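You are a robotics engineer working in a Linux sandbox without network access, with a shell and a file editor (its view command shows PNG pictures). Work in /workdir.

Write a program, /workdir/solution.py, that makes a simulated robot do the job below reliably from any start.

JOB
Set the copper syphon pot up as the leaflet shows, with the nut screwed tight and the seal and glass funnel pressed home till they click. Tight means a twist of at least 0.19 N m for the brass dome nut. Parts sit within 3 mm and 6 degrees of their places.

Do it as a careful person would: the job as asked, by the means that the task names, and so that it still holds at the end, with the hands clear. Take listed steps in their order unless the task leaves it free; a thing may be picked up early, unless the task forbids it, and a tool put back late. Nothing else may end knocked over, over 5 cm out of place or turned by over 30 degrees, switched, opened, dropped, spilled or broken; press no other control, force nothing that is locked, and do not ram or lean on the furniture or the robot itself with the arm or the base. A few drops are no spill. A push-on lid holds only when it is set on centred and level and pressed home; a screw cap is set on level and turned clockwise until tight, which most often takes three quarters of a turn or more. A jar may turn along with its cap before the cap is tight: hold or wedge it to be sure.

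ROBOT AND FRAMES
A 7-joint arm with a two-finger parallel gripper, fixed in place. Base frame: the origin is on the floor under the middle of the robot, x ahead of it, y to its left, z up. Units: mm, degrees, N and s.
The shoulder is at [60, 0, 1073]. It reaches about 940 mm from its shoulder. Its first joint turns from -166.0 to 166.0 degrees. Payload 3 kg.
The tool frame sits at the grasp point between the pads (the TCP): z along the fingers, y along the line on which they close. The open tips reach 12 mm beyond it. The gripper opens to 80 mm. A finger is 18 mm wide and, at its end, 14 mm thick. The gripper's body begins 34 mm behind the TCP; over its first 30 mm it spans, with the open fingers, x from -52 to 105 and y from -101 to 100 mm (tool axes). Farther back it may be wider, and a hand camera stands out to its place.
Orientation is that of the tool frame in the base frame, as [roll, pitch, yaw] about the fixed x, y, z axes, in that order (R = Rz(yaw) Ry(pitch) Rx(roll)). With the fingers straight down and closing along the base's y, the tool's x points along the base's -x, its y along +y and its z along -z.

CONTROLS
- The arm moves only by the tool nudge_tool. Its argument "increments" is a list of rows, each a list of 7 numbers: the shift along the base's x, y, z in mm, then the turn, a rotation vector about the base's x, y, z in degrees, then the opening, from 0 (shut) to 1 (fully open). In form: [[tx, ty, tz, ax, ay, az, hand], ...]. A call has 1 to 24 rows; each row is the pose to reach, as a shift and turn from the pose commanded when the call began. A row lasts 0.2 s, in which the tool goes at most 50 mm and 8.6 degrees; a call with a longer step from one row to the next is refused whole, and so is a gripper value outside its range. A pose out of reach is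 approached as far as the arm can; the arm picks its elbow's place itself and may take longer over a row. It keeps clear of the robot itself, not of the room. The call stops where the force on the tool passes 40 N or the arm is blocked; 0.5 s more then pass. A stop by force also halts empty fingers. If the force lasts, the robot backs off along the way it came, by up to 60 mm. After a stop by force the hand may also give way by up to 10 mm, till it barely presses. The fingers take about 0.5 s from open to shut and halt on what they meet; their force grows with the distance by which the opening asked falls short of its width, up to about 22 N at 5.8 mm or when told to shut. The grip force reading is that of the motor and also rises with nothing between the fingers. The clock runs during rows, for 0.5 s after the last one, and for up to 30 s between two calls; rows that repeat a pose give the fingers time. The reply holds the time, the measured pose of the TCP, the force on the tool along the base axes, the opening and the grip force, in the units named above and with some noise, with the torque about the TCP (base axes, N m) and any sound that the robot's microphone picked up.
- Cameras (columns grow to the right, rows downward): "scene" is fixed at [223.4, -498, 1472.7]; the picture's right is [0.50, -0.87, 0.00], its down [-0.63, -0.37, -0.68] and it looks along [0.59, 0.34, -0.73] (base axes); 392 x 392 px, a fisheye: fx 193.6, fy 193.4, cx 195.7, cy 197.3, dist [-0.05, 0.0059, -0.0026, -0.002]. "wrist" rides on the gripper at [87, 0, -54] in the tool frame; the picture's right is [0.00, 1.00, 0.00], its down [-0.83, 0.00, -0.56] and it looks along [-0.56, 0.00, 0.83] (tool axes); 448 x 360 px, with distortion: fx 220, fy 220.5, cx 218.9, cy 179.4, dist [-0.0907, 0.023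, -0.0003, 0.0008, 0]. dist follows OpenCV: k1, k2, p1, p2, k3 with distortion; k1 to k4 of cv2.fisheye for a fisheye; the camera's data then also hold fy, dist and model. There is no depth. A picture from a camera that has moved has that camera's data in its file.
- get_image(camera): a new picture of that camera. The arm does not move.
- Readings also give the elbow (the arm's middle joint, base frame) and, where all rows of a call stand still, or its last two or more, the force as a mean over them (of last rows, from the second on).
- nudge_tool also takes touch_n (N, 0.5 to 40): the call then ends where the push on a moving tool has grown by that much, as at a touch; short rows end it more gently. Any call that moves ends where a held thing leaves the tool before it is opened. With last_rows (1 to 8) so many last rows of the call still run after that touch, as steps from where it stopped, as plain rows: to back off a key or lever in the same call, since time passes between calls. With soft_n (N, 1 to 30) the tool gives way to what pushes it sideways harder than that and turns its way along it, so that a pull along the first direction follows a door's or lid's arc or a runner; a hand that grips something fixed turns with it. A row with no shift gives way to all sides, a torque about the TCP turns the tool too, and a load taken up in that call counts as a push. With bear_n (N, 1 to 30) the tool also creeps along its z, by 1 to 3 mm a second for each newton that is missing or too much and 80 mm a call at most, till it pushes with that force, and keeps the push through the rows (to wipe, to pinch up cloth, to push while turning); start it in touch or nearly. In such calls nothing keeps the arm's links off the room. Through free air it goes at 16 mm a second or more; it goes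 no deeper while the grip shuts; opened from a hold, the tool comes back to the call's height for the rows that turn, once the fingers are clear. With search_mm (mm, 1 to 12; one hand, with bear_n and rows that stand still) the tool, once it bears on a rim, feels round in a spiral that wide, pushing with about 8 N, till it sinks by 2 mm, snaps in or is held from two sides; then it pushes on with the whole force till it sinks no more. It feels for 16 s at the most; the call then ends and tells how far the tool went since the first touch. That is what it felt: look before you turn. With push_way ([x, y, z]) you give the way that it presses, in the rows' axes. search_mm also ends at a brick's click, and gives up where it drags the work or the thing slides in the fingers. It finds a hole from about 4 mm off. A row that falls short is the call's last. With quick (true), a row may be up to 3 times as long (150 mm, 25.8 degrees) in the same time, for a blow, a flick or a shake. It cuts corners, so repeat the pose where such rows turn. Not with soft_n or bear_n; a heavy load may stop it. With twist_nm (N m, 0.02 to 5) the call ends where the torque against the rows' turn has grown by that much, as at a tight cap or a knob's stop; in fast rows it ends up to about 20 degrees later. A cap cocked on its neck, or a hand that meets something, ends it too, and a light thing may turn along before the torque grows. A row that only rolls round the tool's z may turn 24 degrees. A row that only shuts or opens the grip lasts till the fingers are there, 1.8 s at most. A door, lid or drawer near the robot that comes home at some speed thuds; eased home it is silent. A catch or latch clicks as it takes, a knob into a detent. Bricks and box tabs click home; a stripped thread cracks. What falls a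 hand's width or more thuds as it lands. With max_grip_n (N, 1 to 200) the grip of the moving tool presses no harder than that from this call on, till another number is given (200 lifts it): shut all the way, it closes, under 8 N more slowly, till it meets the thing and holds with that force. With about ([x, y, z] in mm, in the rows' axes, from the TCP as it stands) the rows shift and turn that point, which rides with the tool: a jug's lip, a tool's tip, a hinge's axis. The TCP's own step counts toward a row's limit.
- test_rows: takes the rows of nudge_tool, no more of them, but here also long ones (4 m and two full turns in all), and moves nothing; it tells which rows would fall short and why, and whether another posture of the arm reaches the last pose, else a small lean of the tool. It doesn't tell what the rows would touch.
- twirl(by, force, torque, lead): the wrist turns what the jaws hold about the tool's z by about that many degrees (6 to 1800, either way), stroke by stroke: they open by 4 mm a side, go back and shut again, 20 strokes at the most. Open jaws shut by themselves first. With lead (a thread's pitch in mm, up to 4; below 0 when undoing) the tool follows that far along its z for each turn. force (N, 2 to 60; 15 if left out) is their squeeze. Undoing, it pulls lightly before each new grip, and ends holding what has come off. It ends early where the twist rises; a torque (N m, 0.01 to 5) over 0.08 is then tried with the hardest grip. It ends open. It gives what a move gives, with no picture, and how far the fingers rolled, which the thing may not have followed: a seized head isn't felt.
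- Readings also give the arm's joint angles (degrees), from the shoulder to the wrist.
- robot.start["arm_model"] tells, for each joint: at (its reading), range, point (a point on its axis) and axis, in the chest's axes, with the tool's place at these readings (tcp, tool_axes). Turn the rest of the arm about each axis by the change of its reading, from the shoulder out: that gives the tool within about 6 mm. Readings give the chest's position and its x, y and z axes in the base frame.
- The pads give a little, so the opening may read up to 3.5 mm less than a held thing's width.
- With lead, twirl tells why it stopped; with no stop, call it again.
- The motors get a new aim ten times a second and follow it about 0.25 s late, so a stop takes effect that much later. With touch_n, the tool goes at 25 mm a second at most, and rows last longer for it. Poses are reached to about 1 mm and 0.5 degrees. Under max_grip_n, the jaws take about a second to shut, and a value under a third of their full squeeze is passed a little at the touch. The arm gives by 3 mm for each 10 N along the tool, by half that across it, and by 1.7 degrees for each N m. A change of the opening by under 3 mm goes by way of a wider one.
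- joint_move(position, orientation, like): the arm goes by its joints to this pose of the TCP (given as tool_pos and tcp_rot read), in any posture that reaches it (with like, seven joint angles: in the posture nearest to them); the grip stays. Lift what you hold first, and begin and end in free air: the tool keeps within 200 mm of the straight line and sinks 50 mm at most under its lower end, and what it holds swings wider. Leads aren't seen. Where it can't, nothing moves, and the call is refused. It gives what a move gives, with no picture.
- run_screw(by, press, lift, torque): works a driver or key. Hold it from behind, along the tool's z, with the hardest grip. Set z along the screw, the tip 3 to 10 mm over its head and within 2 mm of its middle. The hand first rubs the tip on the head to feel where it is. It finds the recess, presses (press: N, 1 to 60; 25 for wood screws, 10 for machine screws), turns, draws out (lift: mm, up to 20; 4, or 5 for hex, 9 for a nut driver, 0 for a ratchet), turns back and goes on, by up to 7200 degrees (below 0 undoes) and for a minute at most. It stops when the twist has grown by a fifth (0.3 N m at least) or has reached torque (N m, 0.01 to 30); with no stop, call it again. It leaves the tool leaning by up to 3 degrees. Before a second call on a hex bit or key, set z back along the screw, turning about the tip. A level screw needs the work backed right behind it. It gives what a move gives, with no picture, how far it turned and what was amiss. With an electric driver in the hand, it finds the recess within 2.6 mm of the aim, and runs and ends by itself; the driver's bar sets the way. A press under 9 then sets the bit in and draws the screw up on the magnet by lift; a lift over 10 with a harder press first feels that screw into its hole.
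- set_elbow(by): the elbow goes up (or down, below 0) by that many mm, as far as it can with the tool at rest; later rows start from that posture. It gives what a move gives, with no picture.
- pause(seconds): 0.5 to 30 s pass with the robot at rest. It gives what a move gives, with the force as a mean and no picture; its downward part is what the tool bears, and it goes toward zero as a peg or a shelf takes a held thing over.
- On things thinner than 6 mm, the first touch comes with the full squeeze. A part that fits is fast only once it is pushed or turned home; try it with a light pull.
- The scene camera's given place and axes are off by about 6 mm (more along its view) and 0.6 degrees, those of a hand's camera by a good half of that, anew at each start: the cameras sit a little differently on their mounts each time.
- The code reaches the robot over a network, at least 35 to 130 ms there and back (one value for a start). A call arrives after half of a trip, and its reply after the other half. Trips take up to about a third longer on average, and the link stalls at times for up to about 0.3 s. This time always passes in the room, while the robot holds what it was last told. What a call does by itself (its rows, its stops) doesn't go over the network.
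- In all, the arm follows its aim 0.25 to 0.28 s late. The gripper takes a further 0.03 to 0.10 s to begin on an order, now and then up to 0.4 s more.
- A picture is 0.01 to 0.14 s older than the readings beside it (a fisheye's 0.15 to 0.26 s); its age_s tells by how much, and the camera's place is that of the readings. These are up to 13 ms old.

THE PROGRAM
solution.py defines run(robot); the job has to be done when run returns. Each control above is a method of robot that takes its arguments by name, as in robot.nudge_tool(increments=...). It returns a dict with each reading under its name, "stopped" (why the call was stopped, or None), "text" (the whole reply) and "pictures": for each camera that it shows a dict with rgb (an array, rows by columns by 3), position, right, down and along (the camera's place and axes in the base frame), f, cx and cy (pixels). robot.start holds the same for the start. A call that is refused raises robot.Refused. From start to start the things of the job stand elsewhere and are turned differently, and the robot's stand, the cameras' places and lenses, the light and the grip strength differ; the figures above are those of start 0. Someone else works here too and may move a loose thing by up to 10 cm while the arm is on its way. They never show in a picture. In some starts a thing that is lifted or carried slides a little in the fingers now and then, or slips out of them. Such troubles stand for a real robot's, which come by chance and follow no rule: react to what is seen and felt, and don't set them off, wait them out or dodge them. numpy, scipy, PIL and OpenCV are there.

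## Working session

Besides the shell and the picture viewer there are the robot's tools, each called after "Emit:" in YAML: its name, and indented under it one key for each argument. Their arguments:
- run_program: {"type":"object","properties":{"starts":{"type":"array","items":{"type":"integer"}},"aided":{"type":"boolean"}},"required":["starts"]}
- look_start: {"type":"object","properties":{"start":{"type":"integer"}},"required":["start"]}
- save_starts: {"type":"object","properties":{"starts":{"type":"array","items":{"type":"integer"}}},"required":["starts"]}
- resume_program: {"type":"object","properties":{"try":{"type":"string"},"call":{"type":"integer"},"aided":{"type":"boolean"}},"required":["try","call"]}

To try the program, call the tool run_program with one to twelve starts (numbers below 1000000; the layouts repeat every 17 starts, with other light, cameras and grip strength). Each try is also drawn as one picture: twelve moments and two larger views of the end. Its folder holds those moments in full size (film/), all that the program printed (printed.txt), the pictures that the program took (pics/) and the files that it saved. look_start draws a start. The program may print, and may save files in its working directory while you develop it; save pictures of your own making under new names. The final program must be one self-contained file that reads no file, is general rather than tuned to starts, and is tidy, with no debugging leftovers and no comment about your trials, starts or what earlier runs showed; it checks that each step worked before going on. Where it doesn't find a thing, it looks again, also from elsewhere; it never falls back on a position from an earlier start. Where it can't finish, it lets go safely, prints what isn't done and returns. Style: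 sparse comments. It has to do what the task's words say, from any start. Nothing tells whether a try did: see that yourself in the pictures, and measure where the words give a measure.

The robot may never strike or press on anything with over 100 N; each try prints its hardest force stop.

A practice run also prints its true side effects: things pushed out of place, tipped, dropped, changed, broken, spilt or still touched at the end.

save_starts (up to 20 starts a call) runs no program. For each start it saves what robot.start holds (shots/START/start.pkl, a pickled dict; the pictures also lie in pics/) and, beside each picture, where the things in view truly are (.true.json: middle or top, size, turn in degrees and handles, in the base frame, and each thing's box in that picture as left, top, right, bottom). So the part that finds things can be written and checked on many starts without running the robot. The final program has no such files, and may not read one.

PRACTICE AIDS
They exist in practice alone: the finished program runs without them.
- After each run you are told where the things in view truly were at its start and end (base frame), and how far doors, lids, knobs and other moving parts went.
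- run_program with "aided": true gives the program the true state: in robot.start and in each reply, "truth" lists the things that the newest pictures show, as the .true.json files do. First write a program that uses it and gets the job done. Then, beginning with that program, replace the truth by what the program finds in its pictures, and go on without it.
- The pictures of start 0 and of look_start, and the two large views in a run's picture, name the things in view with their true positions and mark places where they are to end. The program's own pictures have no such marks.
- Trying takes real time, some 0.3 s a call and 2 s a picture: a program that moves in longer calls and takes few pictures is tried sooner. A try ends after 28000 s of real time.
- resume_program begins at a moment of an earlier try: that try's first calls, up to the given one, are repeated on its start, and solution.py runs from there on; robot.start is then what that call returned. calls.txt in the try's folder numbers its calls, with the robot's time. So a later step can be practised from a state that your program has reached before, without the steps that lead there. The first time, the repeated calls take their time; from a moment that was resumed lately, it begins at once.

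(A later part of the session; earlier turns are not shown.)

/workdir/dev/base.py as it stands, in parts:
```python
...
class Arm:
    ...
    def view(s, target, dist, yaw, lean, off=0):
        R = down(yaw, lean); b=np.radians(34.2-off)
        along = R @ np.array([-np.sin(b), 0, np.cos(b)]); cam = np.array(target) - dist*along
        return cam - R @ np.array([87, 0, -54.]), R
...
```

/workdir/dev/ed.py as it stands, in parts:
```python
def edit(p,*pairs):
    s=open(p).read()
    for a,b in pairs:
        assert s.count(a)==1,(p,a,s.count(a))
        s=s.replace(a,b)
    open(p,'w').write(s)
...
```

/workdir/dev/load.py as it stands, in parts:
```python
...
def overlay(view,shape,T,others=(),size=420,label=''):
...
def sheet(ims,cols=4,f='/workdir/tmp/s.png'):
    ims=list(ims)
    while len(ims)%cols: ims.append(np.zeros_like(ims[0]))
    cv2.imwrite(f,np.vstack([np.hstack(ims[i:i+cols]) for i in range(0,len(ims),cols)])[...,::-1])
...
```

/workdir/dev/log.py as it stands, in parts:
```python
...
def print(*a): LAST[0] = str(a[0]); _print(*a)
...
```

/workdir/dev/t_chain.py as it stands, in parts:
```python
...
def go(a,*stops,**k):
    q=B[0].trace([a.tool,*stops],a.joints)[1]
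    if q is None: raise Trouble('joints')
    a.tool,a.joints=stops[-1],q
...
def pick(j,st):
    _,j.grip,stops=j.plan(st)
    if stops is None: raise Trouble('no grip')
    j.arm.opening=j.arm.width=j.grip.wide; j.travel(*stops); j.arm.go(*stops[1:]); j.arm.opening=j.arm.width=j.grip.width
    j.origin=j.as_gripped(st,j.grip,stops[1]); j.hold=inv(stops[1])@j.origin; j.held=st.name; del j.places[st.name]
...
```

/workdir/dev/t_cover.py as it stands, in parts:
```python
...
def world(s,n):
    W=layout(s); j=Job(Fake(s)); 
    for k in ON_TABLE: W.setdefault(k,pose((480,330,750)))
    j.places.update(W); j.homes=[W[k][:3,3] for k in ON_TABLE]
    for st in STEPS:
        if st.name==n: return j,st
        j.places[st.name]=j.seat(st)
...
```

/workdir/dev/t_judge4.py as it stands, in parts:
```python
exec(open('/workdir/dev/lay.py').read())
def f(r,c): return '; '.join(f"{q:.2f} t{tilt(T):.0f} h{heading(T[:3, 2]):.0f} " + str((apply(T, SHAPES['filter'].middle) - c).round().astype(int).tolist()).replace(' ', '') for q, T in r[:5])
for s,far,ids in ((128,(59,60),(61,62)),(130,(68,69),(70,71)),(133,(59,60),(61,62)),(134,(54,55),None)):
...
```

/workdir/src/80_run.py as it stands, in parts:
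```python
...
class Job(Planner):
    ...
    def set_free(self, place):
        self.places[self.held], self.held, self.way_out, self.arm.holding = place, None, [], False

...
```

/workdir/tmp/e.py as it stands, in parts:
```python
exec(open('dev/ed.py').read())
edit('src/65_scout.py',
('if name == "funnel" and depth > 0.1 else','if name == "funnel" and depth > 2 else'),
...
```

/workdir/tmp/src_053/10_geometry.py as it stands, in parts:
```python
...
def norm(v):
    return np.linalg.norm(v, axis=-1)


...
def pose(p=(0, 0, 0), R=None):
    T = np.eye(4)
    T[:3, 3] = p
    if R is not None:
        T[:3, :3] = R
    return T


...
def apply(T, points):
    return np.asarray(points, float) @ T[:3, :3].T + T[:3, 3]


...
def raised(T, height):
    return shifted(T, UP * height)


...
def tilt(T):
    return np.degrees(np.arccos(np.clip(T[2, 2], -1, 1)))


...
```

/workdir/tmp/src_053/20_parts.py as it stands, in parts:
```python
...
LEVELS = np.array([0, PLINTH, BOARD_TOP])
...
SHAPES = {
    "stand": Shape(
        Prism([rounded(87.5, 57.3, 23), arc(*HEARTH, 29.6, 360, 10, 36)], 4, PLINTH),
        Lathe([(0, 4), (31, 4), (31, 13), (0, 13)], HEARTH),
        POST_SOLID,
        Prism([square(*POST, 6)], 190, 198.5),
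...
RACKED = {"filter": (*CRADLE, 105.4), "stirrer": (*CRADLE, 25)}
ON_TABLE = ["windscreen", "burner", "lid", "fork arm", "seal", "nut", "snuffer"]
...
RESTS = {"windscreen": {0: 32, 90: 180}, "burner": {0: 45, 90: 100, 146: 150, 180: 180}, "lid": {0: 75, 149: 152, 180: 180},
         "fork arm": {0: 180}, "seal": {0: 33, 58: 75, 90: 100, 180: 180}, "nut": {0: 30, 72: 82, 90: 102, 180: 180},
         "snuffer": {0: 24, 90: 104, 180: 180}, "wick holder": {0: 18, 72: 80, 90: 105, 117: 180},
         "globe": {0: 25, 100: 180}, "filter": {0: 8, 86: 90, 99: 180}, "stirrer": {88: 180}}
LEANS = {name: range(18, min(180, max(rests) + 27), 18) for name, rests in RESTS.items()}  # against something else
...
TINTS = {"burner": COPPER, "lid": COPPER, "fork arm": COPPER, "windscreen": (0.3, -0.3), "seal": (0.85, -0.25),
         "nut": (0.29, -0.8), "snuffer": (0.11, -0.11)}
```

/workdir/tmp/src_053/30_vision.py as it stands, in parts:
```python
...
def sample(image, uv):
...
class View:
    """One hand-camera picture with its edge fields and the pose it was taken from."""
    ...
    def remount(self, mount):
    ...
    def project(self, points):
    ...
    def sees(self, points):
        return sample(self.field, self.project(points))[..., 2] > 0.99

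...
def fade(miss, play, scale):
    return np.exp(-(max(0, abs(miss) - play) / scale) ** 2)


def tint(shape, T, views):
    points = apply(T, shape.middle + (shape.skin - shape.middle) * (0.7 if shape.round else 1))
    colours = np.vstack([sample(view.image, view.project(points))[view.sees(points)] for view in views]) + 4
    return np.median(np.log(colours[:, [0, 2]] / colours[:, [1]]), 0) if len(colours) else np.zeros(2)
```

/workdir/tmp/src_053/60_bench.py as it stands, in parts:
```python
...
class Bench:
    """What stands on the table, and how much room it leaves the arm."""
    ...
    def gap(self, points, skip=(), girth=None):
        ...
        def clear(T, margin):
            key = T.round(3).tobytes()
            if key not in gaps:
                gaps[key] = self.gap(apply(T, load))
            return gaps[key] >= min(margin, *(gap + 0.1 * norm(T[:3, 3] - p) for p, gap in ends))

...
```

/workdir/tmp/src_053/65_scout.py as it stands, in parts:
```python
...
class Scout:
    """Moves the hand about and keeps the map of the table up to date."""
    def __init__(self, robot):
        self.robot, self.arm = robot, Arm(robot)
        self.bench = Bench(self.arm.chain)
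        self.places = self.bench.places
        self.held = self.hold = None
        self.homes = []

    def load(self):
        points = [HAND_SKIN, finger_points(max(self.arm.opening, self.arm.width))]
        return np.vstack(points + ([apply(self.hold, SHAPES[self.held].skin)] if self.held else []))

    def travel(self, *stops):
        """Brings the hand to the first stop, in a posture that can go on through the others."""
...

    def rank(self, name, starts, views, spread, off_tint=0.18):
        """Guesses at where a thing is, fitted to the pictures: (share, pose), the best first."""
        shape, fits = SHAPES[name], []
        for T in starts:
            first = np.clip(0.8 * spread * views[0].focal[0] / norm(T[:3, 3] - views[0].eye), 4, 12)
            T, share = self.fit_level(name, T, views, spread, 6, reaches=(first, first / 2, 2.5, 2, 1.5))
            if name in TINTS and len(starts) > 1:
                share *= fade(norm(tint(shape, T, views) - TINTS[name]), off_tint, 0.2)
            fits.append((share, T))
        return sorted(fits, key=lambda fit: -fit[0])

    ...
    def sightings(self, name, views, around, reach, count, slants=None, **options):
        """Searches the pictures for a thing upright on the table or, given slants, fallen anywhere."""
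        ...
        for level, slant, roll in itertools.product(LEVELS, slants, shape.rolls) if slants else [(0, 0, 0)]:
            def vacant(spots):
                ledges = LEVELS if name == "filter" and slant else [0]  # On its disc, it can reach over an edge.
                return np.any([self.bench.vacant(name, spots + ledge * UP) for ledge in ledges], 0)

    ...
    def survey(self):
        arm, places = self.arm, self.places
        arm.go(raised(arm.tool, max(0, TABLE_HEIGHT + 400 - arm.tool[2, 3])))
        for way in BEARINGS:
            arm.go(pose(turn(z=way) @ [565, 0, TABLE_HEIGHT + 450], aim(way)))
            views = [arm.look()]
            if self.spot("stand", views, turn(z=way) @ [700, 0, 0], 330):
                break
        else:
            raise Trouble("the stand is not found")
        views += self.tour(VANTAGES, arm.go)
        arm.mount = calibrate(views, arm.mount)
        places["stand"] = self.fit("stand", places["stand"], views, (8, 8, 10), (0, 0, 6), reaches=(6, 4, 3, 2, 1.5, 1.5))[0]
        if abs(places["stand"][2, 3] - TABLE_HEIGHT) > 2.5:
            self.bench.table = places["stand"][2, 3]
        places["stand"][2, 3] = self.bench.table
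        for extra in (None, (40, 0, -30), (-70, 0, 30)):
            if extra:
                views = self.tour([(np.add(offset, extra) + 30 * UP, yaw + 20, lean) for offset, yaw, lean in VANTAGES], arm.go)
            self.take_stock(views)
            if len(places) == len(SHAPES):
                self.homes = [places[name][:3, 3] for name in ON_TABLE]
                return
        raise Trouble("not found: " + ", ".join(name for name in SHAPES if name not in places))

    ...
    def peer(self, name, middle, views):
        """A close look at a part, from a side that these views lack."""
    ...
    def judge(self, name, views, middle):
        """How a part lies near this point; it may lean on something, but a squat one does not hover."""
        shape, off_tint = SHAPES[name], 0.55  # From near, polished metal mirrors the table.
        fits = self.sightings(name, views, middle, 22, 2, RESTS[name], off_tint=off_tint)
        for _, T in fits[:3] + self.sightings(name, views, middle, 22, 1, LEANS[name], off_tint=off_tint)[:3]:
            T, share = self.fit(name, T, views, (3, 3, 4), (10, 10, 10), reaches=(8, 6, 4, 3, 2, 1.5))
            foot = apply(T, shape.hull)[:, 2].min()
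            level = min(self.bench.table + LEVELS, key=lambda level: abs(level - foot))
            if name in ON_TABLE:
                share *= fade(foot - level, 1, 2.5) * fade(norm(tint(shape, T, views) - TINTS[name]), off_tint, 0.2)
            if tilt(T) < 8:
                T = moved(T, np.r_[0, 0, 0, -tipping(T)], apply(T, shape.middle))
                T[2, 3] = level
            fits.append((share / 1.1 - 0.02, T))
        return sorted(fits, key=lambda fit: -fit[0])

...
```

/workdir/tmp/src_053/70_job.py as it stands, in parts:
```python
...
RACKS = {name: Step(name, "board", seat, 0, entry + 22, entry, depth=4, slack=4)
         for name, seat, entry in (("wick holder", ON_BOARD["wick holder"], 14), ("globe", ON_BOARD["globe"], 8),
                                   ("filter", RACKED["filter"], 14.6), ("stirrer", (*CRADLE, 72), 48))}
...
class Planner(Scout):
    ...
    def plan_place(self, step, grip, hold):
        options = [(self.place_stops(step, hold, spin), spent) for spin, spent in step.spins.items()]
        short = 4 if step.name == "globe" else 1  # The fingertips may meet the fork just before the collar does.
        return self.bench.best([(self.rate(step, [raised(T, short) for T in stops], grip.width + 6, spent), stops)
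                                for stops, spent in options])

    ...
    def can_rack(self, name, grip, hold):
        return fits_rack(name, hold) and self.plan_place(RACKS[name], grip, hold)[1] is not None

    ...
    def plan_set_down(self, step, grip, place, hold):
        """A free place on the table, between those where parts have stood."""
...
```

```bash
cd /workdir && grep -h "\] table" runs/05[2-5]*/log.txt | cut -c1-60; grep -n "TINTS\b" -A3 src/20_parts.py | head; grep -n "^LEANS" -A3 src/20_parts.py; grep -h "judge stirrer" runs/0[45]*/log.txt | cut -c1-110 | head -60; cat > tmp/a.py <<'E'
exec(open('/workdir/dev/load.py').read())
def shots(run):
    S=pickle.load(open(f'/workdir/runs/{run}/shots.pkl','rb'))
    def V(k):
        x=S[k]; return View(dict(x['pic'],rgb=cv2.imdecode(x['pic']['rgb'],1)),pose(x['p'],x['R']),x['width'],x['mount'])
    return S,V
if __name__=='__main__':
    S,V=shots('055_start1032')
    ims=[cv2.resize(V(k).rgb[::-1,::-1],(520,420)) for k in (85,86,87)]
    ims+=[cv2.resize(overlay(V(k),SHAPES['stirrer'],S[89]['places']['stirrer']),(520,420)) for k in (86,87,88)]
    sheet(ims,3)
E
python3 tmp/a.py
```

```text
[20] table 750.00 err [0.8, 0.5, 2.6] tilt 0.0/0 yaw -44.5/-
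[20] table 750.00 err [-0.2, -0.2, 2.6] tilt 0.0/0 yaw -45.1
[20] table 750.00 err [0.2, -0.3, 2.6] tilt 0.0/0 yaw -44.9/
[20] table 750.00 err [0.3, -0.4, 2.6] tilt 0.0/0 yaw -45.1/
[20] table 750.00 err [0.8, 0.4, 2.6] tilt 0.0/0 yaw -44.4/-
[20] table 750.00 err [-0.3, -0.1, 2.6] tilt 0.0/0 yaw -45.0
[20] table 750.00 err [0.3, 0.2, 2.6] tilt 0.0/0 yaw -44.7/-
[37] table 750.00 err [-0.1, -0.2, 2.6] tilt 0.0/0 yaw -45.1
[20] table 750.00 err [-0.1, -0.1, 2.6] tilt 0.0/0 yaw -45.0
[20] table 750.00 err [-0.0, -0.3, 2.6] tilt 0.0/0 yaw -45.2
[20] table 750.00 err [0.1, -0.5, 2.6] tilt 0.0/0 yaw -45.2/
[20] table 750.00 err [-0.0, -0.2, 2.6] tilt 0.0/0 yaw -44.9
[20] table 750.00 err [-0.3, -0.4, 2.6] tilt 0.0/0 yaw -45.2
[20] table 750.00 err [0.1, -0.4, 2.6] tilt 0.0/0 yaw -45.2/
63:TINTS = {"burner": COPPER, "lid": COPPER, "fork arm": COPPER, "windscreen": (0.3, -0.3), "seal": (0.85, -0.25),
64-         "nut": (0.29, -0.8), "snuffer": (0.11, -0.11)}
60:LEANS = {name: range(18, min(180, max(rests) + 27), 18) for name, rests in RESTS.items()}  # against something else
61:LEANS["fork arm"] = (-18, -9, 9, 18)
62-COPPER = (0.53, -0.56)  # logarithms of red and of blue over green
63-TINTS = {"burner": COPPER, "lid": COPPER, "fork arm": COPPER, "windscreen": (0.3, -0.3), "seal": (0.85, -0.25),
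64-         "nut": (0.29, -0.8), "snuffer": (0.11, -0.11)}
[491] judge stirrer 90 0.60 t91 h165 [-1,0,0]; 0.60 t91 h165 [-1,0,0]; 0.59 t88 h165 [-1,0,2]; 0.52 t88 h-15 [
[495] judge stirrer 90 0.66 t88 h165 [-1,0,2]; 0.65 t88 h165 [-2,0,2]; 0.63 t91 h165 [-1,0,0]; 0.63 t91 h165 [
[574] judge stirrer 90 0.58 t90 h-41 [0,-1,0]; 0.58 t90 h-41 [0,-1,0]; 0.58 t90 h-41 [0,-1,0]; 0.58 t90 h-41 [
[617] judge stirrer 90 0.58 t90 h-41 [0,-1,0]; 0.58 t90 h-41 [0,-1,0]; 0.58 t90 h-41 [0,-1,0]; 0.58 t90 h-41 [
[480] judge stirrer 87 0.64 t87 h-4 [0,0,1]; 0.64 t87 h-4 [0,1,1]; 0.64 t87 h-4 [0,1,1]; 0.63 t88 h-4 [0,0,1];
[500] judge stirrer 87 0.65 t88 h-4 [0,0,1]; 0.65 t87 h-4 [0,0,0]; 0.65 t87 h-4 [0,0,0]; 0.64 t87 h-4 [0,0,0];
[520] judge stirrer 87 0.67 t88 h-4 [0,0,1]; 0.66 t87 h-4 [0,0,0]; 0.66 t87 h-4 [0,0,0]; 0.66 t87 h-4 [0,0,0];
[540] judge stirrer 87 0.65 t87 h-4 [0,0,0]; 0.65 t87 h-4 [0,0,0]; 0.65 t87 h-4 [0,0,0]; 0.65 t87 h-4 [0,0,0];
[560] judge stirrer 87 0.67 t88 h-4 [0,0,1]; 0.67 t87 h-4 [0,0,1]; 0.67 t87 h-4 [0,0,1]; 0.66 t87 h-4 [0,0,1];
[493] judge stirrer 90 0.55 t90 h-143 [-1,0,0]; 0.55 t90 h-143 [-1,0,0]; 0.55 t90 h-143 [-1,0,0]; 0.55 t90 h-1
[538] judge stirrer 90 0.42 t88 h104 [3,7,-15]; 0.40 t90 h105 [-8,-8,0]; 0.38 t85 h112 [0,16,-16]; 0.38 t90 h1
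[541] judge stirrer 90 0.49 t88 h-77 [0,14,-18]; 0.48 t92 h-74 [0,13,-16]; 0.48 t91 h-74 [-1,13,-15]; 0.42 t81
[1025] judge stirrer 82 0.44 t88 h87 [2,3,-7]; 0.44 t88 h87 [3,6,-7]; 0.42 t90 h86 [2,4,-5]; 0.42 t93 h86 [3,6
[1044] judge stirrer 82 0.30 t85 h134 [120,87,8]; 0.28 t92 h131 [108,83,24]; 0.26 t80 h140 [116,85,13]; 0.23 t
[1051] judge stirrer 82 0.36 t88 h-46 [152,-179,-4]; 0.36 t87 h-46 [152,-179,-5]; 0.36 t88 h-46 [152,-179,-4];
[1057] judge stirrer 82 0.29 t78 h-96 [10,10,-6]; 0.24 t88 h-97 [11,2,-7]; 0.23 t94 h132 [42,3,-5]; 0.22 t88 h
[1064] judge stirrer 82 0.36 t93 h-92 [8,16,-2]; 0.35 t93 h-92 [7,12,-2]; 0.29 t87 h-83 [0,17,-9]; 0.28 t85 h-
[1075] judge stirrer 82 0.42 t93 h133 [173,-184,-1]; 0.34 t88 h-45 [164,-190,-4]; 0.34 t87 h135 [172,-168,17];
[1094] judge stirrer 82 0.37 t87 h135 [168,-172,8]; 0.29 t93 h-44 [168,-189,-9]; 0.29 t88 h-48 [172,-170,14]; 
[1100] judge stirrer 82 0.35 t92 h133 [61,-276,-17]; 0.32 t88 h138 [58,-277,-4]; 0.31 t88 h-44 [50,-274,-4]; 0
[1104] judge stirrer 82 0.29 t86 h136 [61,-278,-13]; 0.27 t88 h137 [59,-278,-4]; 0.27 t84 h-47 [51,-269,-13]; 
[1114] judge stirrer 82 0.35 t105 h119 [161,-186,9]; 0.33 t88 h-45 [166,-191,-4]; 0.33 t89 h136 [177,-185,0]; 
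[1118] judge stirrer 82 0.33 t89 h137 [179,-184,-2]; 0.29 t88 h-46 [179,-182,16]; 0.29 t88 h127 [170,-183,-7];
[1125] judge stirrer 82 0.33 t88 h-50 [165,-161,16]; 0.33 t83 h-55 [164,-159,10]; 0.32 t82 h-55 [163,-156,9]; 
[1137] judge stirrer 82 0.48 t89 h133 [120,88,6]; 0.20 t92 h-49 [78,77,9]; 0.19 t97 h-50 [102,63,9]; 0.19 t97 
[1156] judge stirrer 82 0.57 t82 h88 [0,0,0]; 0.57 t82 h88 [0,0,0]; 0.57 t82 h88 [0,0,0]; 0.42 t88 h87 [2,6,-7
[1191] judge stirrer 81 0.28 t88 h131 [42,-13,-9]; 0.26 t88 h131 [44,-16,-9]; 0.25 t88 h134 [55,-32,-6]; 0.25 
[1197] judge stirrer 81 0.36 t88 h136 [48,-284,-6]; 0.36 t88 h134 [17,-252,-9]; 0.35 t88 h134 [10,-245,-9]; 0.
[1207] judge stirrer 81 0.21 t97 h-49 [108,41,7]; 0.19 t88 h-53 [109,39,11]; 0.19 t96 h-50 [107,43,6]; 0.18 t8
[1211] judge stirrer 81 0.31 t84 h135 [130,61,6]; 0.22 t95 h-51 [110,41,4]; 0.22 t95 h-50 [110,41,4]; 0.21 t88
[1217] judge stirrer 81 0.39 t88 h-97 [2,0,-6]; 0.34 t76 h87 [-1,-4,5]; 0.31 t82 h-97 [3,-1,-8]; 0.30 t93 h-94
[1221] judge stirrer 81 0.43 t85 h84 [2,0,-4]; 0.43 t85 h84 [2,0,-4]; 0.43 t85 h84 [2,0,-5]; 0.40 t88 h84 [3,4
[651] judge stirrer 79 0.34 t88 h-46 [28,-204,-8]; 0.34 t88 h-37 [42,-206,-11]; 0.33 t88 h-46 [30,-206,-8]; 0.
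[654] judge stirrer 79 0.32 t88 h-45 [34,-211,-8]; 0.31 t88 h-46 [28,-204,-8]; 0.31 t88 h-37 [40,-204,-11]; 0.
[662] judge stirrer 79 0.48 t88 h43 [0,2,-11]; 0.44 t91 h43 [0,3,-12]; 0.43 t91 h43 [0,3,-12]; 0.37 t97 h-138 
[699] judge stirrer 108 0.57 t108 h-47 [0,-1,0]; 0.33 t106 h-50 [-11,8,7]; 0.31 t88 h-58 [12,-3,-17]; 0.30 t94
[735] judge stirrer 90 0.58 t89 h-161 [-1,0,-1]; 0.58 t89 h-161 [-1,0,-1]; 0.58 t89 h-161 [-1,0,-1]; 0.56 t90 
[782] judge stirrer 87 0.22 t95 h-9 [191,48,762]; 0.21 t89 h176 [180,76,762]; 0.18 t106 h-15 [189,53,784]; 0.1
[786] judge stirrer 87 0.22 t88 h176 [182,76,762]; 0.18 t94 h-9 [190,48,762]; 0.18 t99 h-111 [191,35,768]; 0.1
[793] judge stirrer 87 0.26 t86 h-11 [179,48,765]; 0.23 t91 h-7 [186,49,764]; 0.23 t88 h-12 [177,50,768]; 0.21
[800] judge stirrer 87 0.21 t88 h-5 [169,50,768]; 0.20 t88 h172 [194,66,771]; 0.19 t93 h173 [193,69,770]; 0.19
[804] judge stirrer 87 0.18 t88 h-5 [187,93,748]; 0.18 t88 h-5 [190,92,748]; 0.18 t88 h-6 [179,49,768]; 0.17 t
[657] judge stirrer 92 0.53 t92 h41 [1,1,1]; 0.53 t92 h41 [1,1,1]; 0.53 t92 h41 [1,1,1]; 0.53 t92 h41 [1,1,1];
[687] judge stirrer 90 0.55 t90 h-161 [0,0,-1]; 0.55 t90 h-161 [0,0,-1]; 0.55 t90 h-161 [0,0,-1]; 0.55 t90 h-1
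[736] judge stirrer 92 0.56 t91 h111 [1,0,0]; 0.56 t91 h111 [1,0,0]; 0.54 t91 h111 [0,0,1]; 0.51 t88 h111 [0,1
[781] judge stirrer 90 0.22 t92 h-178 [112,-28,32]; 0.17 t89 h5 [112,-49,29]; 0.16 t77 h-6 [92,-25,43]; 0.16 t
[787] judge stirrer 90 0.39 t91 h-174 [48,-130,-3]; 0.36 t115 h172 [39,-133,15]; 0.34 t96 h-176 [47,-132,1]; 0
[794] judge stirrer 90 0.54 t89 h-175 [-1,0,0]; 0.54 t89 h-175 [-1,0,0]; 0.46 t88 h-176 [-3,0,2]; 0.31 t73 h-1
[638] judge stirrer 90 0.65 t90 h161 [0,0,0]; 0.65 t90 h161 [-1,0,0]; 0.65 t90 h161 [0,0,0]; 0.65 t90 h161 [0,
[692] judge stirrer 90 0.62 t90 h44 [0,0,1]; 0.62 t90 h44 [0,0,1]; 0.62 t90 h44 [0,0,1]; 0.62 t90 h44 [0,0,0];
[737] judge stirrer 90 0.46 t95 h137 [-100,15,9]; 0.32 t38 h-164 [-57,-17,73]; 0.32 t100 h-37 [-127,43,4]; 0.2
[757] judge stirrer 90 0.64 t85 h104 [1,0,-5]; 0.64 t86 h104 [1,0,-5]; 0.63 t86 h104 [1,0,-4]; 0.62 t86 h104 [
[777] judge stirrer 90 0.59 t87 h104 [1,1,-3]; 0.59 t88 h103 [0,0,-2]; 0.59 t88 h103 [0,0,-2]; 0.58 t88 h103 [
[797] judge stirrer 90 0.63 t85 h104 [1,1,-5]; 0.63 t85 h104 [1,0,-5]; 0.62 t86 h104 [1,1,-4]; 0.62 t86 h104 [
[817] judge stirrer 90 0.61 t86 h104 [1,0,-4]; 0.60 t88 h104 [1,0,-2]; 0.60 t88 h103 [0,0,-2]; 0.60 t88 h103 [
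[457] judge stirrer 90 0.52 t90 h-118 [0,0,-1]; 0.52 t90 h-118 [0,0,-1]; 0.52 t90 h-118 [0,0,-1]; 0.44 t88 h-1
[527] judge stirrer 90 0.51 t90 h23 [0,1,0]; 0.51 t90 h23 [0,1,0]; 0.51 t90 h23 [0,1,0]; 0.50 t90 h23 [1,1,0];
[559] judge stirrer 90 0.62 t90 h-159 [-1,0,0]; 0.62 t90 h-159 [-1,0,0]; 0.62 t90 h-159 [-1,0,0]; 0.62 t90 h-1
[513] judge stirrer 104 0.58 t104 h-160 [0,0,-1]; 0.57 t103 h-160 [0,0,-3]; 0.57 t103 h-160 [0,0,-3]; 0.57 t10
[523] judge stirrer 87 0.55 t86 h-126 [0,0,0]; 0.55 t86 h-126 [0,0,0]; 0.54 t86 h-126 [0,0,0]; 0.54 t88 h-126 
```

View /workdir/tmp/s.png

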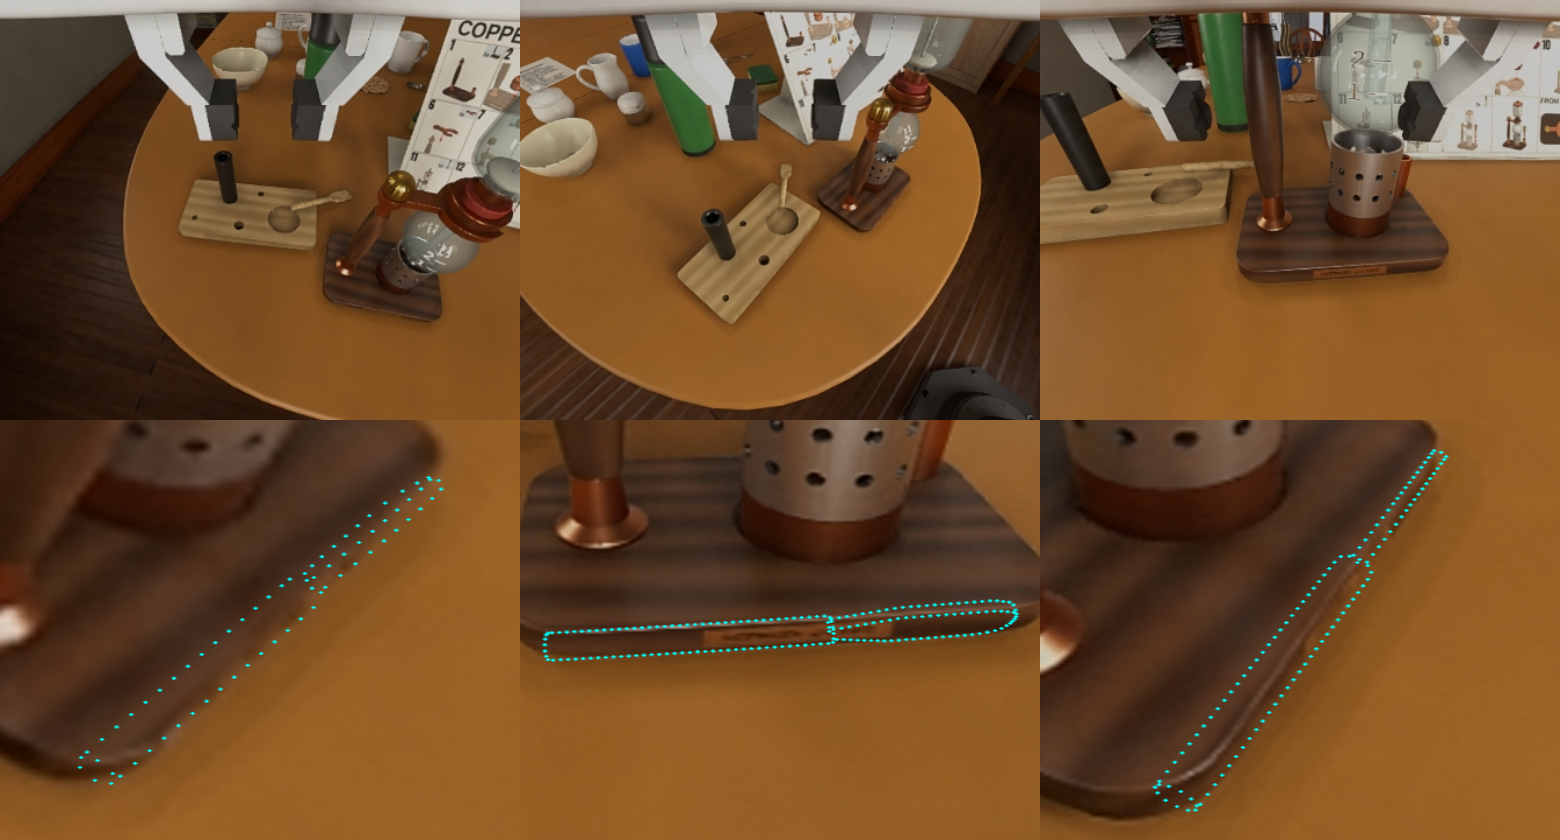

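```bash
cd /workdir && nproc; cat > tmp/b.py <<'E'
__name__='x'
exec(open('/workdir/tmp/a.py').read())
import os
def colour(shape,T,views,others=()):
    points = apply(T, shape.skin*([0.4,0.4,1] if shape is SHAPES['stirrer'] else 1))
    c = np.vstack([sample(v.image, v.project(points))[v.sees(points)] for v in views]) + 4
    return np.median(np.log(np.c_[c[:,0]/c[:,1],c[:,2]/c[:,1],c[:,1]]),0)
for f in sorted(glob.glob('/workdir/runs/0[45]*/log.txt')):
    L=open(f).read().split('\n')
    if not any('judge stirrer' in l for l in L): continue
    run=f.split('/')[-2]
    try: S,V=shots(run); v0=[V(k) for k in range(6)]
    except Exception as e: print(run,'skip',str(e)[:40]); continue
    for v in v0: v.remount(S[7]['mount'])
    ref=colour(SHAPES['stirrer'],S[12]['places']['stirrer'],v0); brd=colour(SHAPES['board'],S[12]['places']['board'],v0)
    print(run,'ref',ref.round(2),'board',brd.round(2))
    k=0;seen=[]
    for l in L:
        if ' shot ' in l: k=int(l.split()[-1])
        if 'judge stirrer' in l and len(l.split())>7:
            w=l.split(); q=float(w[4]); x=S[k+1] if q>0.42 and k+1<len(S) else S[k]
            T=x['places'].get('stirrer')
            if T is None: continue
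            e=norm(apply(T,SHAPES['stirrer'].middle)-S[k]['truth']['stirrer']['centre'])
            if any(norm(T[:3,3]-p)<15 for p in seen): continue
            seen.append(T[:3,3])
            print('   ',k,'TRUE ' if e<6 else 'near ' if e<25 else 'false',q,(colour(SHAPES['stirrer'],T,[V(k-1),V(k)])-brd).round(2))
E
time python3 tmp/b.py
```

```text
2
047_start121 ref [ 0.2  -0.39  5.21] board [ 0.24 -0.41  4.9 ]
    89 TRUE  0.6 [-0.02 -0.01  0.11]
    104 TRUE  0.58 [-0.03  0.01  0.3 ]
047_start123 ref [ 0.2  -0.37  4.89] board [ 0.2  -0.34  4.82]
    92 TRUE  0.64 [ 0.02 -0.05 -0.02]
047_start124 ref [ 0.16 -0.4   5.11] board [ 0.2  -0.42  4.73]
    108 TRUE  0.55 [-0.02 -0.03  0.19]
    116 TRUE  0.42 [-0.01 -0.01 -0.01]
    117 near  0.49 [-0.01 -0.01 -0.04]
047_start125 ref [ 0.2  -0.37  4.96] board [ 0.2  -0.33  4.89]
    246 near  0.44 [-0.01 -0.04  0.17]
    252 false 0.3 [ 0.   -0.03  0.08]
    254 false 0.36 [ 0.12  0.09 -0.5 ]
    256 false 0.29 [ 0.   -0.04  0.09]
    258 false 0.36 [-0.01 -0.02  0.15]
    261 false 0.42 [ 0.09  0.13 -0.52]
    267 false 0.37 [ 0.12  0.1  -0.58]
    269 false 0.35 [ 0.16 -0.1  -0.23]
    273 false 0.35 [ 0.05  0.16 -0.38]
    276 false 0.33 [ 0.12  0.11 -0.78]
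    279 false 0.48 [-0.01 -0.    0.19]
    295 false 0.36 [ 0.19 -0.16 -0.28]
    301 near  0.39 [ 0.02 -0.08 -0.01]
049_start128 ref [ 0.19 -0.43  4.94] board [ 0.18 -0.38  4.87]
    133 false 0.34 [ 0.08  0.15 -0.52]
    136 near  0.48 [-0.02 -0.01  0.3 ]
049_start130 ref [ 0.16 -0.35  4.94] board [ 0.18 -0.33  4.85]
    147 TRUE  0.57 [-0.02 -0.03  0.16]
    151 TRUE  0.58 [-0.03 -0.01  0.32]
    158 false 0.22 [-0.01 -0.01  0.2 ]
    161 false 0.26 [-0.01 -0.02  0.2 ]
    163 false 0.21 [-0.02  0.02  0.32]
049_start131 ref [ 0.28 -0.47  4.83] board [ 0.26 -0.44  4.88]
    131 TRUE  0.53 [-0.05  0.01  0.45]
    135 TRUE  0.55 [-0.06  0.02  0.46]
    142 TRUE  0.56 [-0.04 -0.    0.39]
    149 false 0.22 [-0.02  0.01  0.28]
    151 false 0.39 [ 0.   -0.04  0.17]
    153 TRUE  0.54 [-0.02 -0.01  0.26]
049_start132 ref [ 0.14 -0.33  5.09] board [ 0.17 -0.36  4.77]
    138 TRUE  0.65 [-0.02 -0.01  0.41]
049_start142 ref [ 0.22 -0.43  4.96] board [ 0.24 -0.41  4.77]
    140 TRUE  0.62 [-0.03 -0.02  0.33]
    147 false 0.46 [-0.02 -0.    0.22]
    153 TRUE  0.64 [-0.03  0.    0.4 ]
050_start130 ref [ 0.17 -0.35  4.93] board [ 0.18 -0.33  4.85]
    77 TRUE  0.52 [-0.02 -0.02  0.29]
050_start131 ref [ 0.28 -0.47  4.83] board [ 0.26 -0.44  4.88]
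    87 TRUE  0.51 [-0.03 -0.01  0.34]
    91 TRUE  0.62 [-0.13  0.02  0.54]
050_start143 ref [ 0.16 -0.35  4.95] board [ 0.21 -0.39  4.51]
    86 TRUE  0.58 [-0.02 -0.04  0.32]
055_start1029 ref [ 0.17 -0.38  4.95] board [ 0.18 -0.34  4.82]
    82 TRUE  0.55 [-0.   -0.04  0.23]
055_start1030 ref [ 0.32 -0.43  4.77] board [ 0.27 -0.37  4.89]
    85 TRUE  0.52 [-0.03 -0.01  0.28]
055_start1031 ref [ 0.17 -0.35  5.04] board [ 0.2  -0.37  4.87]
    78 near  0.48 [-0.01 -0.03  0.24]
    93 false 0.35 [ 0.16 -0.03 -0.16]
    95 false 0.34 [ 0.16 -0.04 -0.2 ]
    98 false 0.19 [-0.01  0.    0.22]
    101 false 0.47 [ 0.22 -0.33 -0.48]
    107 TRUE  0.61 [-0.02 -0.02  0.29]
055_start1032 ref [ 0.21 -0.44  4.83] board [ 0.25 -0.44  4.5 ]
    88 false 0.44 [ 0.25 -0.14 -0.42]
    94 false 0.42 [ 0.16  0.05 -0.72]
    96 false 0.45 [ 0.25 -0.17 -0.43]
    111 false 0.45 [ 0.28 -0.17 -0.84]
    118 false 0.38 [ 0.22 -0.26 -0.36]
    121 false 0.32 [ 0.2  -0.17 -0.8 ]
    124 false 0.38 [ 0.19 -0.16 -0.57]
    127 false 0.34 [ 0.21 -0.26 -0.9 ]
    131 false 0.4 [ 0.15  0.06 -0.63]
    133 false 0.5 [ 0.17  0.03 -0.52]
055_start1036 ref [ 0.14 -0.33  5.02] board [ 0.17 -0.37  4.8 ]
    79 TRUE  0.6 [-0.02 -0.01 -0.01]
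real	0m4.703s
user	0m3.902s
sys	0m0.373s
```

```bash
cd /workdir && cp -r src tmp/src_055 && python3 - <<'E'
exec(open('dev/ed.py').read())
edit('src/30_vision.py',('''def tint(shape, T, views):
    points = apply(T, shape.middle + (shape.skin - shape.middle) * (0.7 if shape.round else 1))
    colours = np.vstack([sample(view.image, view.project(points))[view.sees(points)] for view in views]) + 4
    return np.median(np.log(colours[:, [0, 2]] / colours[:, [1]]), 0) if len(colours) else np.zeros(2)
''','''def colours(points, views):
    return np.vstack([sample(view.image, view.project(points))[view.sees(points)] for view in views]) + 4


def tint(shape, T, views):
    seen = colours(apply(T, shape.middle + (shape.skin - shape.middle) * (0.7 if shape.round else 1)), views)
    return np.median(np.log(seen[:, [0, 2]] / seen[:, [1]]), 0) if len(seen) else np.zeros(2)


def lightness(points, views):
    seen = colours(points, views)
    return np.log(np.median(seen[:, 1])) if len(seen) else 0.0
'''))
edit('src/65_scout.py',
('        self.homes = []\n','        self.homes, self.beech = [], 0.0\n'),
('''    def rank(self''','''    def likeness(self, name, T, views, off_tint):
        """How well the colour at this pose suits the part (0 to 1); a fallen stirrer is as pale as the beech board."""
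        shape = SHAPES[name]
        if name == "stirrer" and tilt(T) > 30:
            return fade(max(0, self.beech - lightness(apply(T, shape.skin * (0.4, 0.4, 1)), views)), 0.12, 0.3)
        return fade(norm(tint(shape, T, views) - TINTS[name]), off_tint, 0.2) if name in TINTS else 1

    def rank(self'''),
('        shape, fits = SHAPES[name], []\n        for T in starts:','        fits = []\n        for T in starts:'),
('''            if name in TINTS and len(starts) > 1:
                share *= fade(norm(tint(shape, T, views) - TINTS[name]), off_tint, 0.2)
''','''            if len(starts) > 1:
                share *= self.likeness(name, T, views, off_tint)
'''),
('''                self.homes = [places[name][:3, 3] for name in ON_TABLE]
''','''                self.homes = [places[name][:3, 3] for name in ON_TABLE]
                self.beech = lightness(apply(places["board"], SHAPES["board"].skin), views)
'''),
('''            if name in ON_TABLE:
                share *= fade(foot - level, 1, 2.5) * fade(norm(tint(shape, T, views) - TINTS[name]), off_tint, 0.2)
''','''            share *= self.likeness(name, T, views, off_tint) * (fade(foot - level, 1, 2.5) if name in ON_TABLE else 1)
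'''))
E
sed -n 52,62p src/20_parts.py
cat > tmp/c.py <<'E'
__name__='x'
exec(open('/workdir/tmp/a.py').read())
if len(sys.argv)>1: LEANS['stirrer']=eval(sys.argv[1])
def scout(S,V,k):
    s=Scout.__new__(Scout); s.bench=Bench(None); s.places=s.bench.places; s.places.update(S[k]['places']); s.held=None
    v0=[V(i) for i in range(6)]
    for v in v0: v.remount(S[7]['mount'])
    s.beech=lightness(apply(S[12]['places']['board'],SHAPES['board'].skin),v0); return s
def show(r,t): return '; '.join(f"{q:.2f} t{tilt(T):.0f} "+str((apply(T,SHAPES['stirrer'].middle)-t['centre']).round().astype(int).tolist()).replace(' ','') for q,T in r[:4])
for run,ks in (('055_start1032',None),('047_start124',(115,116)),('047_start124',(115,116,117)),('047_start125',(245,246)),('047_start125',(300,301)),('049_start128',(135,136)),('055_start1031',(77,78)),('049_start130',(146,147)),('050_start143',(85,86)),('047_start123',(91,92)),('055_start1036',(78,79))):
    S,V=shots(run); t0=time.time()
    if ks is None:
        s=scout(S,V,86); t=S[86]['truth']['stirrer']
        print(run,'sight',t['tilt'],show(s.sightings('stirrer',[V(85),V(86)],np.array([420,660,1000.]),160,4,RESTS['stirrer']),t),f'{time.time()-t0:.0f}s',flush=True); continue
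    s=scout(S,V,ks[-1]); t=S[ks[-1]]['truth']['stirrer']
    print(run,ks,t['tilt'],show(s.judge('stirrer',[V(k) for k in ks],apply(s.places['stirrer'],SHAPES['stirrer'].middle)),t),f'{time.time()-t0:.0f}s',flush=True)
E
(OMP_NUM_THREADS=1 timeout 250 python3 tmp/c.py > tmp/a.txt 2>&1 &  OMP_NUM_THREADS=1 timeout 250 python3 tmp/c.py "(18,36,54,72,81,99,108)" > tmp/b.txt 2>&1; wait); cat tmp/a.txt; echo; cat tmp/b.txt
```

```text
            "stirrer": (14, 36, 3)}
RACKED = {"filter": (*CRADLE, 105.4), "stirrer": (*CRADLE, 25)}
ON_TABLE = ["windscreen", "burner", "lid", "fork arm", "seal", "nut", "snuffer"]
# The slants at which a loose part can lie, each with the greatest slant from which it settles there.
RESTS = {"windscreen": {0: 32, 90: 180}, "burner": {0: 45, 90: 100, 146: 150, 180: 180}, "lid": {0: 75, 149: 152, 180: 180},
         "fork arm": {0: 180}, "seal": {0: 33, 58: 75, 90: 100, 180: 180}, "nut": {0: 30, 72: 82, 90: 102, 180: 180},
         "snuffer": {0: 24, 90: 104, 180: 180}, "wick holder": {0: 18, 72: 80, 90: 105, 117: 180},
         "globe": {0: 25, 100: 180}, "filter": {0: 8, 86: 90, 99: 180}, "stirrer": {88: 180}}
LEANS = {name: range(18, min(180, max(rests) + 27), 18) for name, rests in RESTS.items()}  # against something else
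LEANS["fork arm"] = (-18, -9, 9, 18)
COPPER = (0.53, -0.56)  # logarithms of red and of blue over green
055_start1032 sight 106 0.48 t88 [1,9,-15]; 0.45 t88 [-73,40,5]; 0.43 t88 [6,-1,-15]; 0.42 t88 [-110,-6,8] 3s
047_start124 (115, 116) 90 0.42 t88 [3,7,-15]; 0.38 t85 [0,16,-16]; 0.38 t90 [1,7,-15]; 0.37 t92 [-3,-6,-6] 7s
047_start124 (115, 116, 117) 90 0.49 t88 [0,14,-18]; 0.48 t92 [0,13,-16]; 0.48 t91 [-1,13,-15]; 0.42 t81 [-1,7,0] 9s
047_start125 (245, 246) 82 0.44 t88 [2,3,-7]; 0.44 t88 [3,6,-7]; 0.42 t90 [2,4,-5]; 0.42 t93 [3,6,-9] 4s
047_start125 (300, 301) 81 0.39 t88 [2,0,-6]; 0.34 t76 [-1,-4,5]; 0.31 t82 [3,-1,-8]; 0.30 t93 [0,0,1] 4s
049_start128 (135, 136) 79 0.48 t88 [0,2,-11]; 0.44 t91 [0,3,-12]; 0.43 t91 [0,3,-12]; 0.37 t97 [0,0,-1] 5s
055_start1031 (77, 78) 82 0.48 t82 [-8,5,-13]; 0.47 t82 [-8,4,-13]; 0.41 t91 [-5,0,-9]; 0.41 t91 [-5,1,-9] 4s
049_start130 (146, 147) 108 0.57 t108 [0,-1,0]; 0.33 t106 [-11,8,7]; 0.31 t88 [12,-3,-17]; 0.30 t94 [4,10,-15] 6s
050_start143 (85, 86) 104 0.58 t104 [0,0,-1]; 0.57 t103 [0,0,-3]; 0.57 t103 [0,0,-3]; 0.57 t102 [0,0,-3] 6s
047_start123 (91, 92) 87 0.64 t87 [0,0,1]; 0.64 t87 [0,1,1]; 0.64 t87 [0,1,1]; 0.63 t88 [0,0,1] 5s
055_start1036 (78, 79) 87 0.60 t88 [0,0,1]; 0.60 t88 [0,1,1]; 0.58 t87 [0,0,1]; 0.58 t87 [0,0,1] 5s

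055_start1032 sight 106 0.48 t88 [1,9,-15]; 0.45 t88 [-73,40,5]; 0.43 t88 [6,-1,-15]; 0.42 t88 [-110,-6,8] 4s
047_start124 (115, 116) 90 0.42 t88 [3,7,-15]; 0.38 t85 [0,16,-16]; 0.36 t96 [0,7,-12]; 0.36 t88 [-1,18,-18] 8s
047_start124 (115, 116, 117) 90 0.49 t88 [0,14,-18]; 0.48 t91 [-1,13,-15]; 0.42 t81 [-1,7,0]; 0.42 t88 [2,7,-15] 10s
047_start125 (245, 246) 82 0.56 t82 [0,0,1]; 0.56 t82 [0,0,1]; 0.56 t82 [0,1,1]; 0.44 t88 [2,3,-7] 4s
047_start125 (300, 301) 81 0.57 t81 [0,0,0]; 0.39 t88 [2,0,-6]; 0.37 t80 [0,0,1]; 0.31 t82 [3,-1,-8] 4s
049_start128 (135, 136) 79 0.55 t79 [0,0,0]; 0.48 t88 [0,2,-11]; 0.44 t91 [0,3,-12]; 0.37 t88 [-1,2,-11] 5s
055_start1031 (77, 78) 82 0.61 t82 [0,0,0]; 0.61 t82 [0,0,0]; 0.61 t82 [0,0,0]; 0.41 t91 [-5,0,-9] 5s
049_start130 (146, 147) 108 0.57 t108 [0,-1,0]; 0.31 t88 [12,-3,-17]; 0.29 t103 [7,-4,-12]; 0.28 t99 [17,2,-15] 7s
050_start143 (85, 86) 104 0.58 t103 [0,0,-2]; 0.58 t103 [0,0,-2]; 0.58 t104 [0,0,-1]; 0.57 t103 [0,0,-3] 6s
047_start123 (91, 92) 87 0.64 t87 [0,1,1]; 0.63 t88 [0,0,1]; 0.47 t84 [0,0,3]; 0.47 t87 [-4,0,1] 6s
055_start1036 (78, 79) 87 0.60 t88 [0,0,1]; 0.60 t88 [0,1,1]; 0.58 t87 [0,0,1]; 0.58 t87 [0,0,1] 6s
```

```bash
cd /workdir && python3 - <<'E'
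exec(open('dev/ed.py').read())
edit('src/20_parts.py',('LEANS["fork arm"] = (-18, -9, 9, 18)','LEANS.update({"fork arm": (-18, -9, 9, 18), "stirrer": (18, 36, 54, 72, 81, 99, 108)})'))
edit('src/65_scout.py',('''            def vacant(spots):
                ledges = LEVELS if name == "filter" and slant else [0]  # On its disc, it can reach over an edge.
''','''            def vacant(spots):  # The filter can reach over an edge; the stirrer, seen from near, may bridge a gap.
                ledges = {"filter": LEVELS, "stirrer": [0, -level * (reach < 30)]}.get(name, [0]) if slant else [0]
'''))
E
cat > tmp/e.py <<'E'
src=open('/workdir/dev/t_chain.py').read().split("n=sys.argv[1]")[0]; exec(src)
__name__='x'; exec(open('/workdir/tmp/a.py').read().split('\n',1)[1])
for run,ks in (('055_start1032',(85,86)),('055_start1031',(77,78)),('049_start128',(135,136)),('047_start125',(245,246)),('047_start124',(115,116))):
    S,V=shots(run); n='stirrer'; j,st=world(0,n); B[0]=j.bench; j.places.clear(); j.places.update(S[ks[-1]]['places']); j.beech=0
    j.homes=[S[8]['places'][m][:3,3] for m in ON_TABLE if m in S[8]['places']]
    c=np.array(S[ks[-1]]['truth'][n]['centre']); q,T=j.judge(n,[V(k) for k in ks],c+[1,9,-15])[0]; j.places[n]=T
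    log=[f'{q:.2f} t{tilt(T):.0f}',(apply(T,SHAPES[n].middle)-c).round()]; t=time.time(); j.arm.go(raised(j.arm.tool,150))
    try:
        log.append('peer'); v=[j.peer(n,c,[])]; j.peer(n,c,v)
        for _ in range(4):
            log.append('pick'); pick(j,st)
            if j.grip in st.grips: log.append('place'); j.travel(*j.plan_place(st,j.grip,j.hold)[1]); log.append('OK'); break
            rack=j.can_rack(n,j.grip,j.hold); log.append('rack' if rack else 'move')
            stops=(j.plan_place(RACKS[n],j.grip,j.hold) if rack else j.plan_set_down(st,j.grip,j.origin,j.hold))[1]
            j.travel(*stops); j.arm.go(*stops[1:]); P=stops[1]@j.hold
            if rack and n in RACKED: P[2,3]=750+RACKED[n][2]
            j.set_free(P)
    except Trouble as e: log.append('!! '+str(e))
    print(run,*log,f'{time.time()-t:.0f}s',flush=True)
E
(OMP_NUM_THREADS=1 timeout 200 python3 tmp/c.py > tmp/a.txt 2>&1 &  OMP_NUM_THREADS=1 timeout 200 python3 tmp/e.py > tmp/b.txt 2>&1; wait); cat tmp/a.txt; echo; cat tmp/b.txt
```

```text
055_start1032 sight 106 0.48 t88 [1,9,-15]; 0.45 t88 [-73,40,5]; 0.43 t88 [6,-1,-15]; 0.42 t88 [-110,-6,8] 3s
047_start124 (115, 116) 90 0.42 t88 [3,7,-15]; 0.38 t85 [0,16,-16]; 0.36 t96 [0,7,-12]; 0.36 t88 [-1,18,-18] 10s
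047_start124 (115, 116, 117) 90 0.49 t88 [0,14,-18]; 0.48 t91 [-1,13,-15]; 0.42 t81 [-1,7,0]; 0.42 t88 [2,7,-15] 13s
047_start125 (245, 246) 82 0.56 t82 [0,0,1]; 0.56 t82 [0,0,1]; 0.56 t82 [0,1,1]; 0.46 t85 [0,0,4] 9s
047_start125 (300, 301) 81 0.57 t81 [0,0,0]; 0.57 t81 [0,0,0]; 0.48 t84 [0,-1,3]; 0.40 t88 [-2,-2,9] 11s
049_start128 (135, 136) 79 0.55 t79 [0,0,0]; 0.55 t79 [0,0,0]; 0.48 t88 [0,2,-11]; 0.44 t82 [0,0,2] 11s
055_start1031 (77, 78) 82 0.61 t82 [0,0,0]; 0.61 t82 [0,0,0]; 0.61 t82 [0,0,0]; 0.45 t86 [-1,0,5] 10s
049_start130 (146, 147) 108 0.57 t108 [0,-1,0]; 0.31 t88 [12,-3,-17]; 0.29 t103 [7,-4,-12]; 0.28 t99 [17,2,-15] 11s
050_start143 (85, 86) 104 0.58 t103 [0,0,-2]; 0.58 t103 [0,0,-1]; 0.58 t103 [0,0,-2]; 0.58 t104 [0,0,-1] 10s
047_start123 (91, 92) 87 0.64 t87 [0,1,1]; 0.63 t88 [0,0,1]; 0.47 t84 [0,0,3]; 0.47 t87 [-4,0,1] 10s
055_start1036 (78, 79) 87 0.60 t88 [0,0,1]; 0.60 t88 [0,1,1]; 0.58 t87 [0,0,1]; 0.58 t87 [0,0,1] 7s

055_start1032 0.59 t108 [ 0. -2.  1.] peer pick move pick rack pick place OK 20s
055_start1031 0.62 t82 [-0.  0.  0.] peer pick rack pick place OK 10s
049_start128 0.56 t78 [  8.  10. -12.] peer pick !! no grip 8s
047_start125 0.56 t82 [0. 0. 1.] peer pick rack pick place OK 8s
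047_start124 0.40 t88 [  3.   9. -15.] peer pick !! no grip 3s
```

```bash
cd /workdir && cat > tmp/b.py <<'E'
__name__='x'
exec(open('/workdir/tmp/a.py').read())
S,V=shots('047_start124'); print(S[116]['truth']['stirrer'])
ims=[cv2.resize(V(k).rgb[::-1,::-1],(520,420)) for k in (115,116,117)]
sheet(ims,3)
E
python3 tmp/b.py
```

```text
{'name': 'round handled stirrer', 'centre': [388.0, 798.0, 775.0], 'size': [22.0, 10.0, 140.0], 'yaw': 14.0, 'tilt': 90, 'foot_top_z': [763.0, 787.0]}
```

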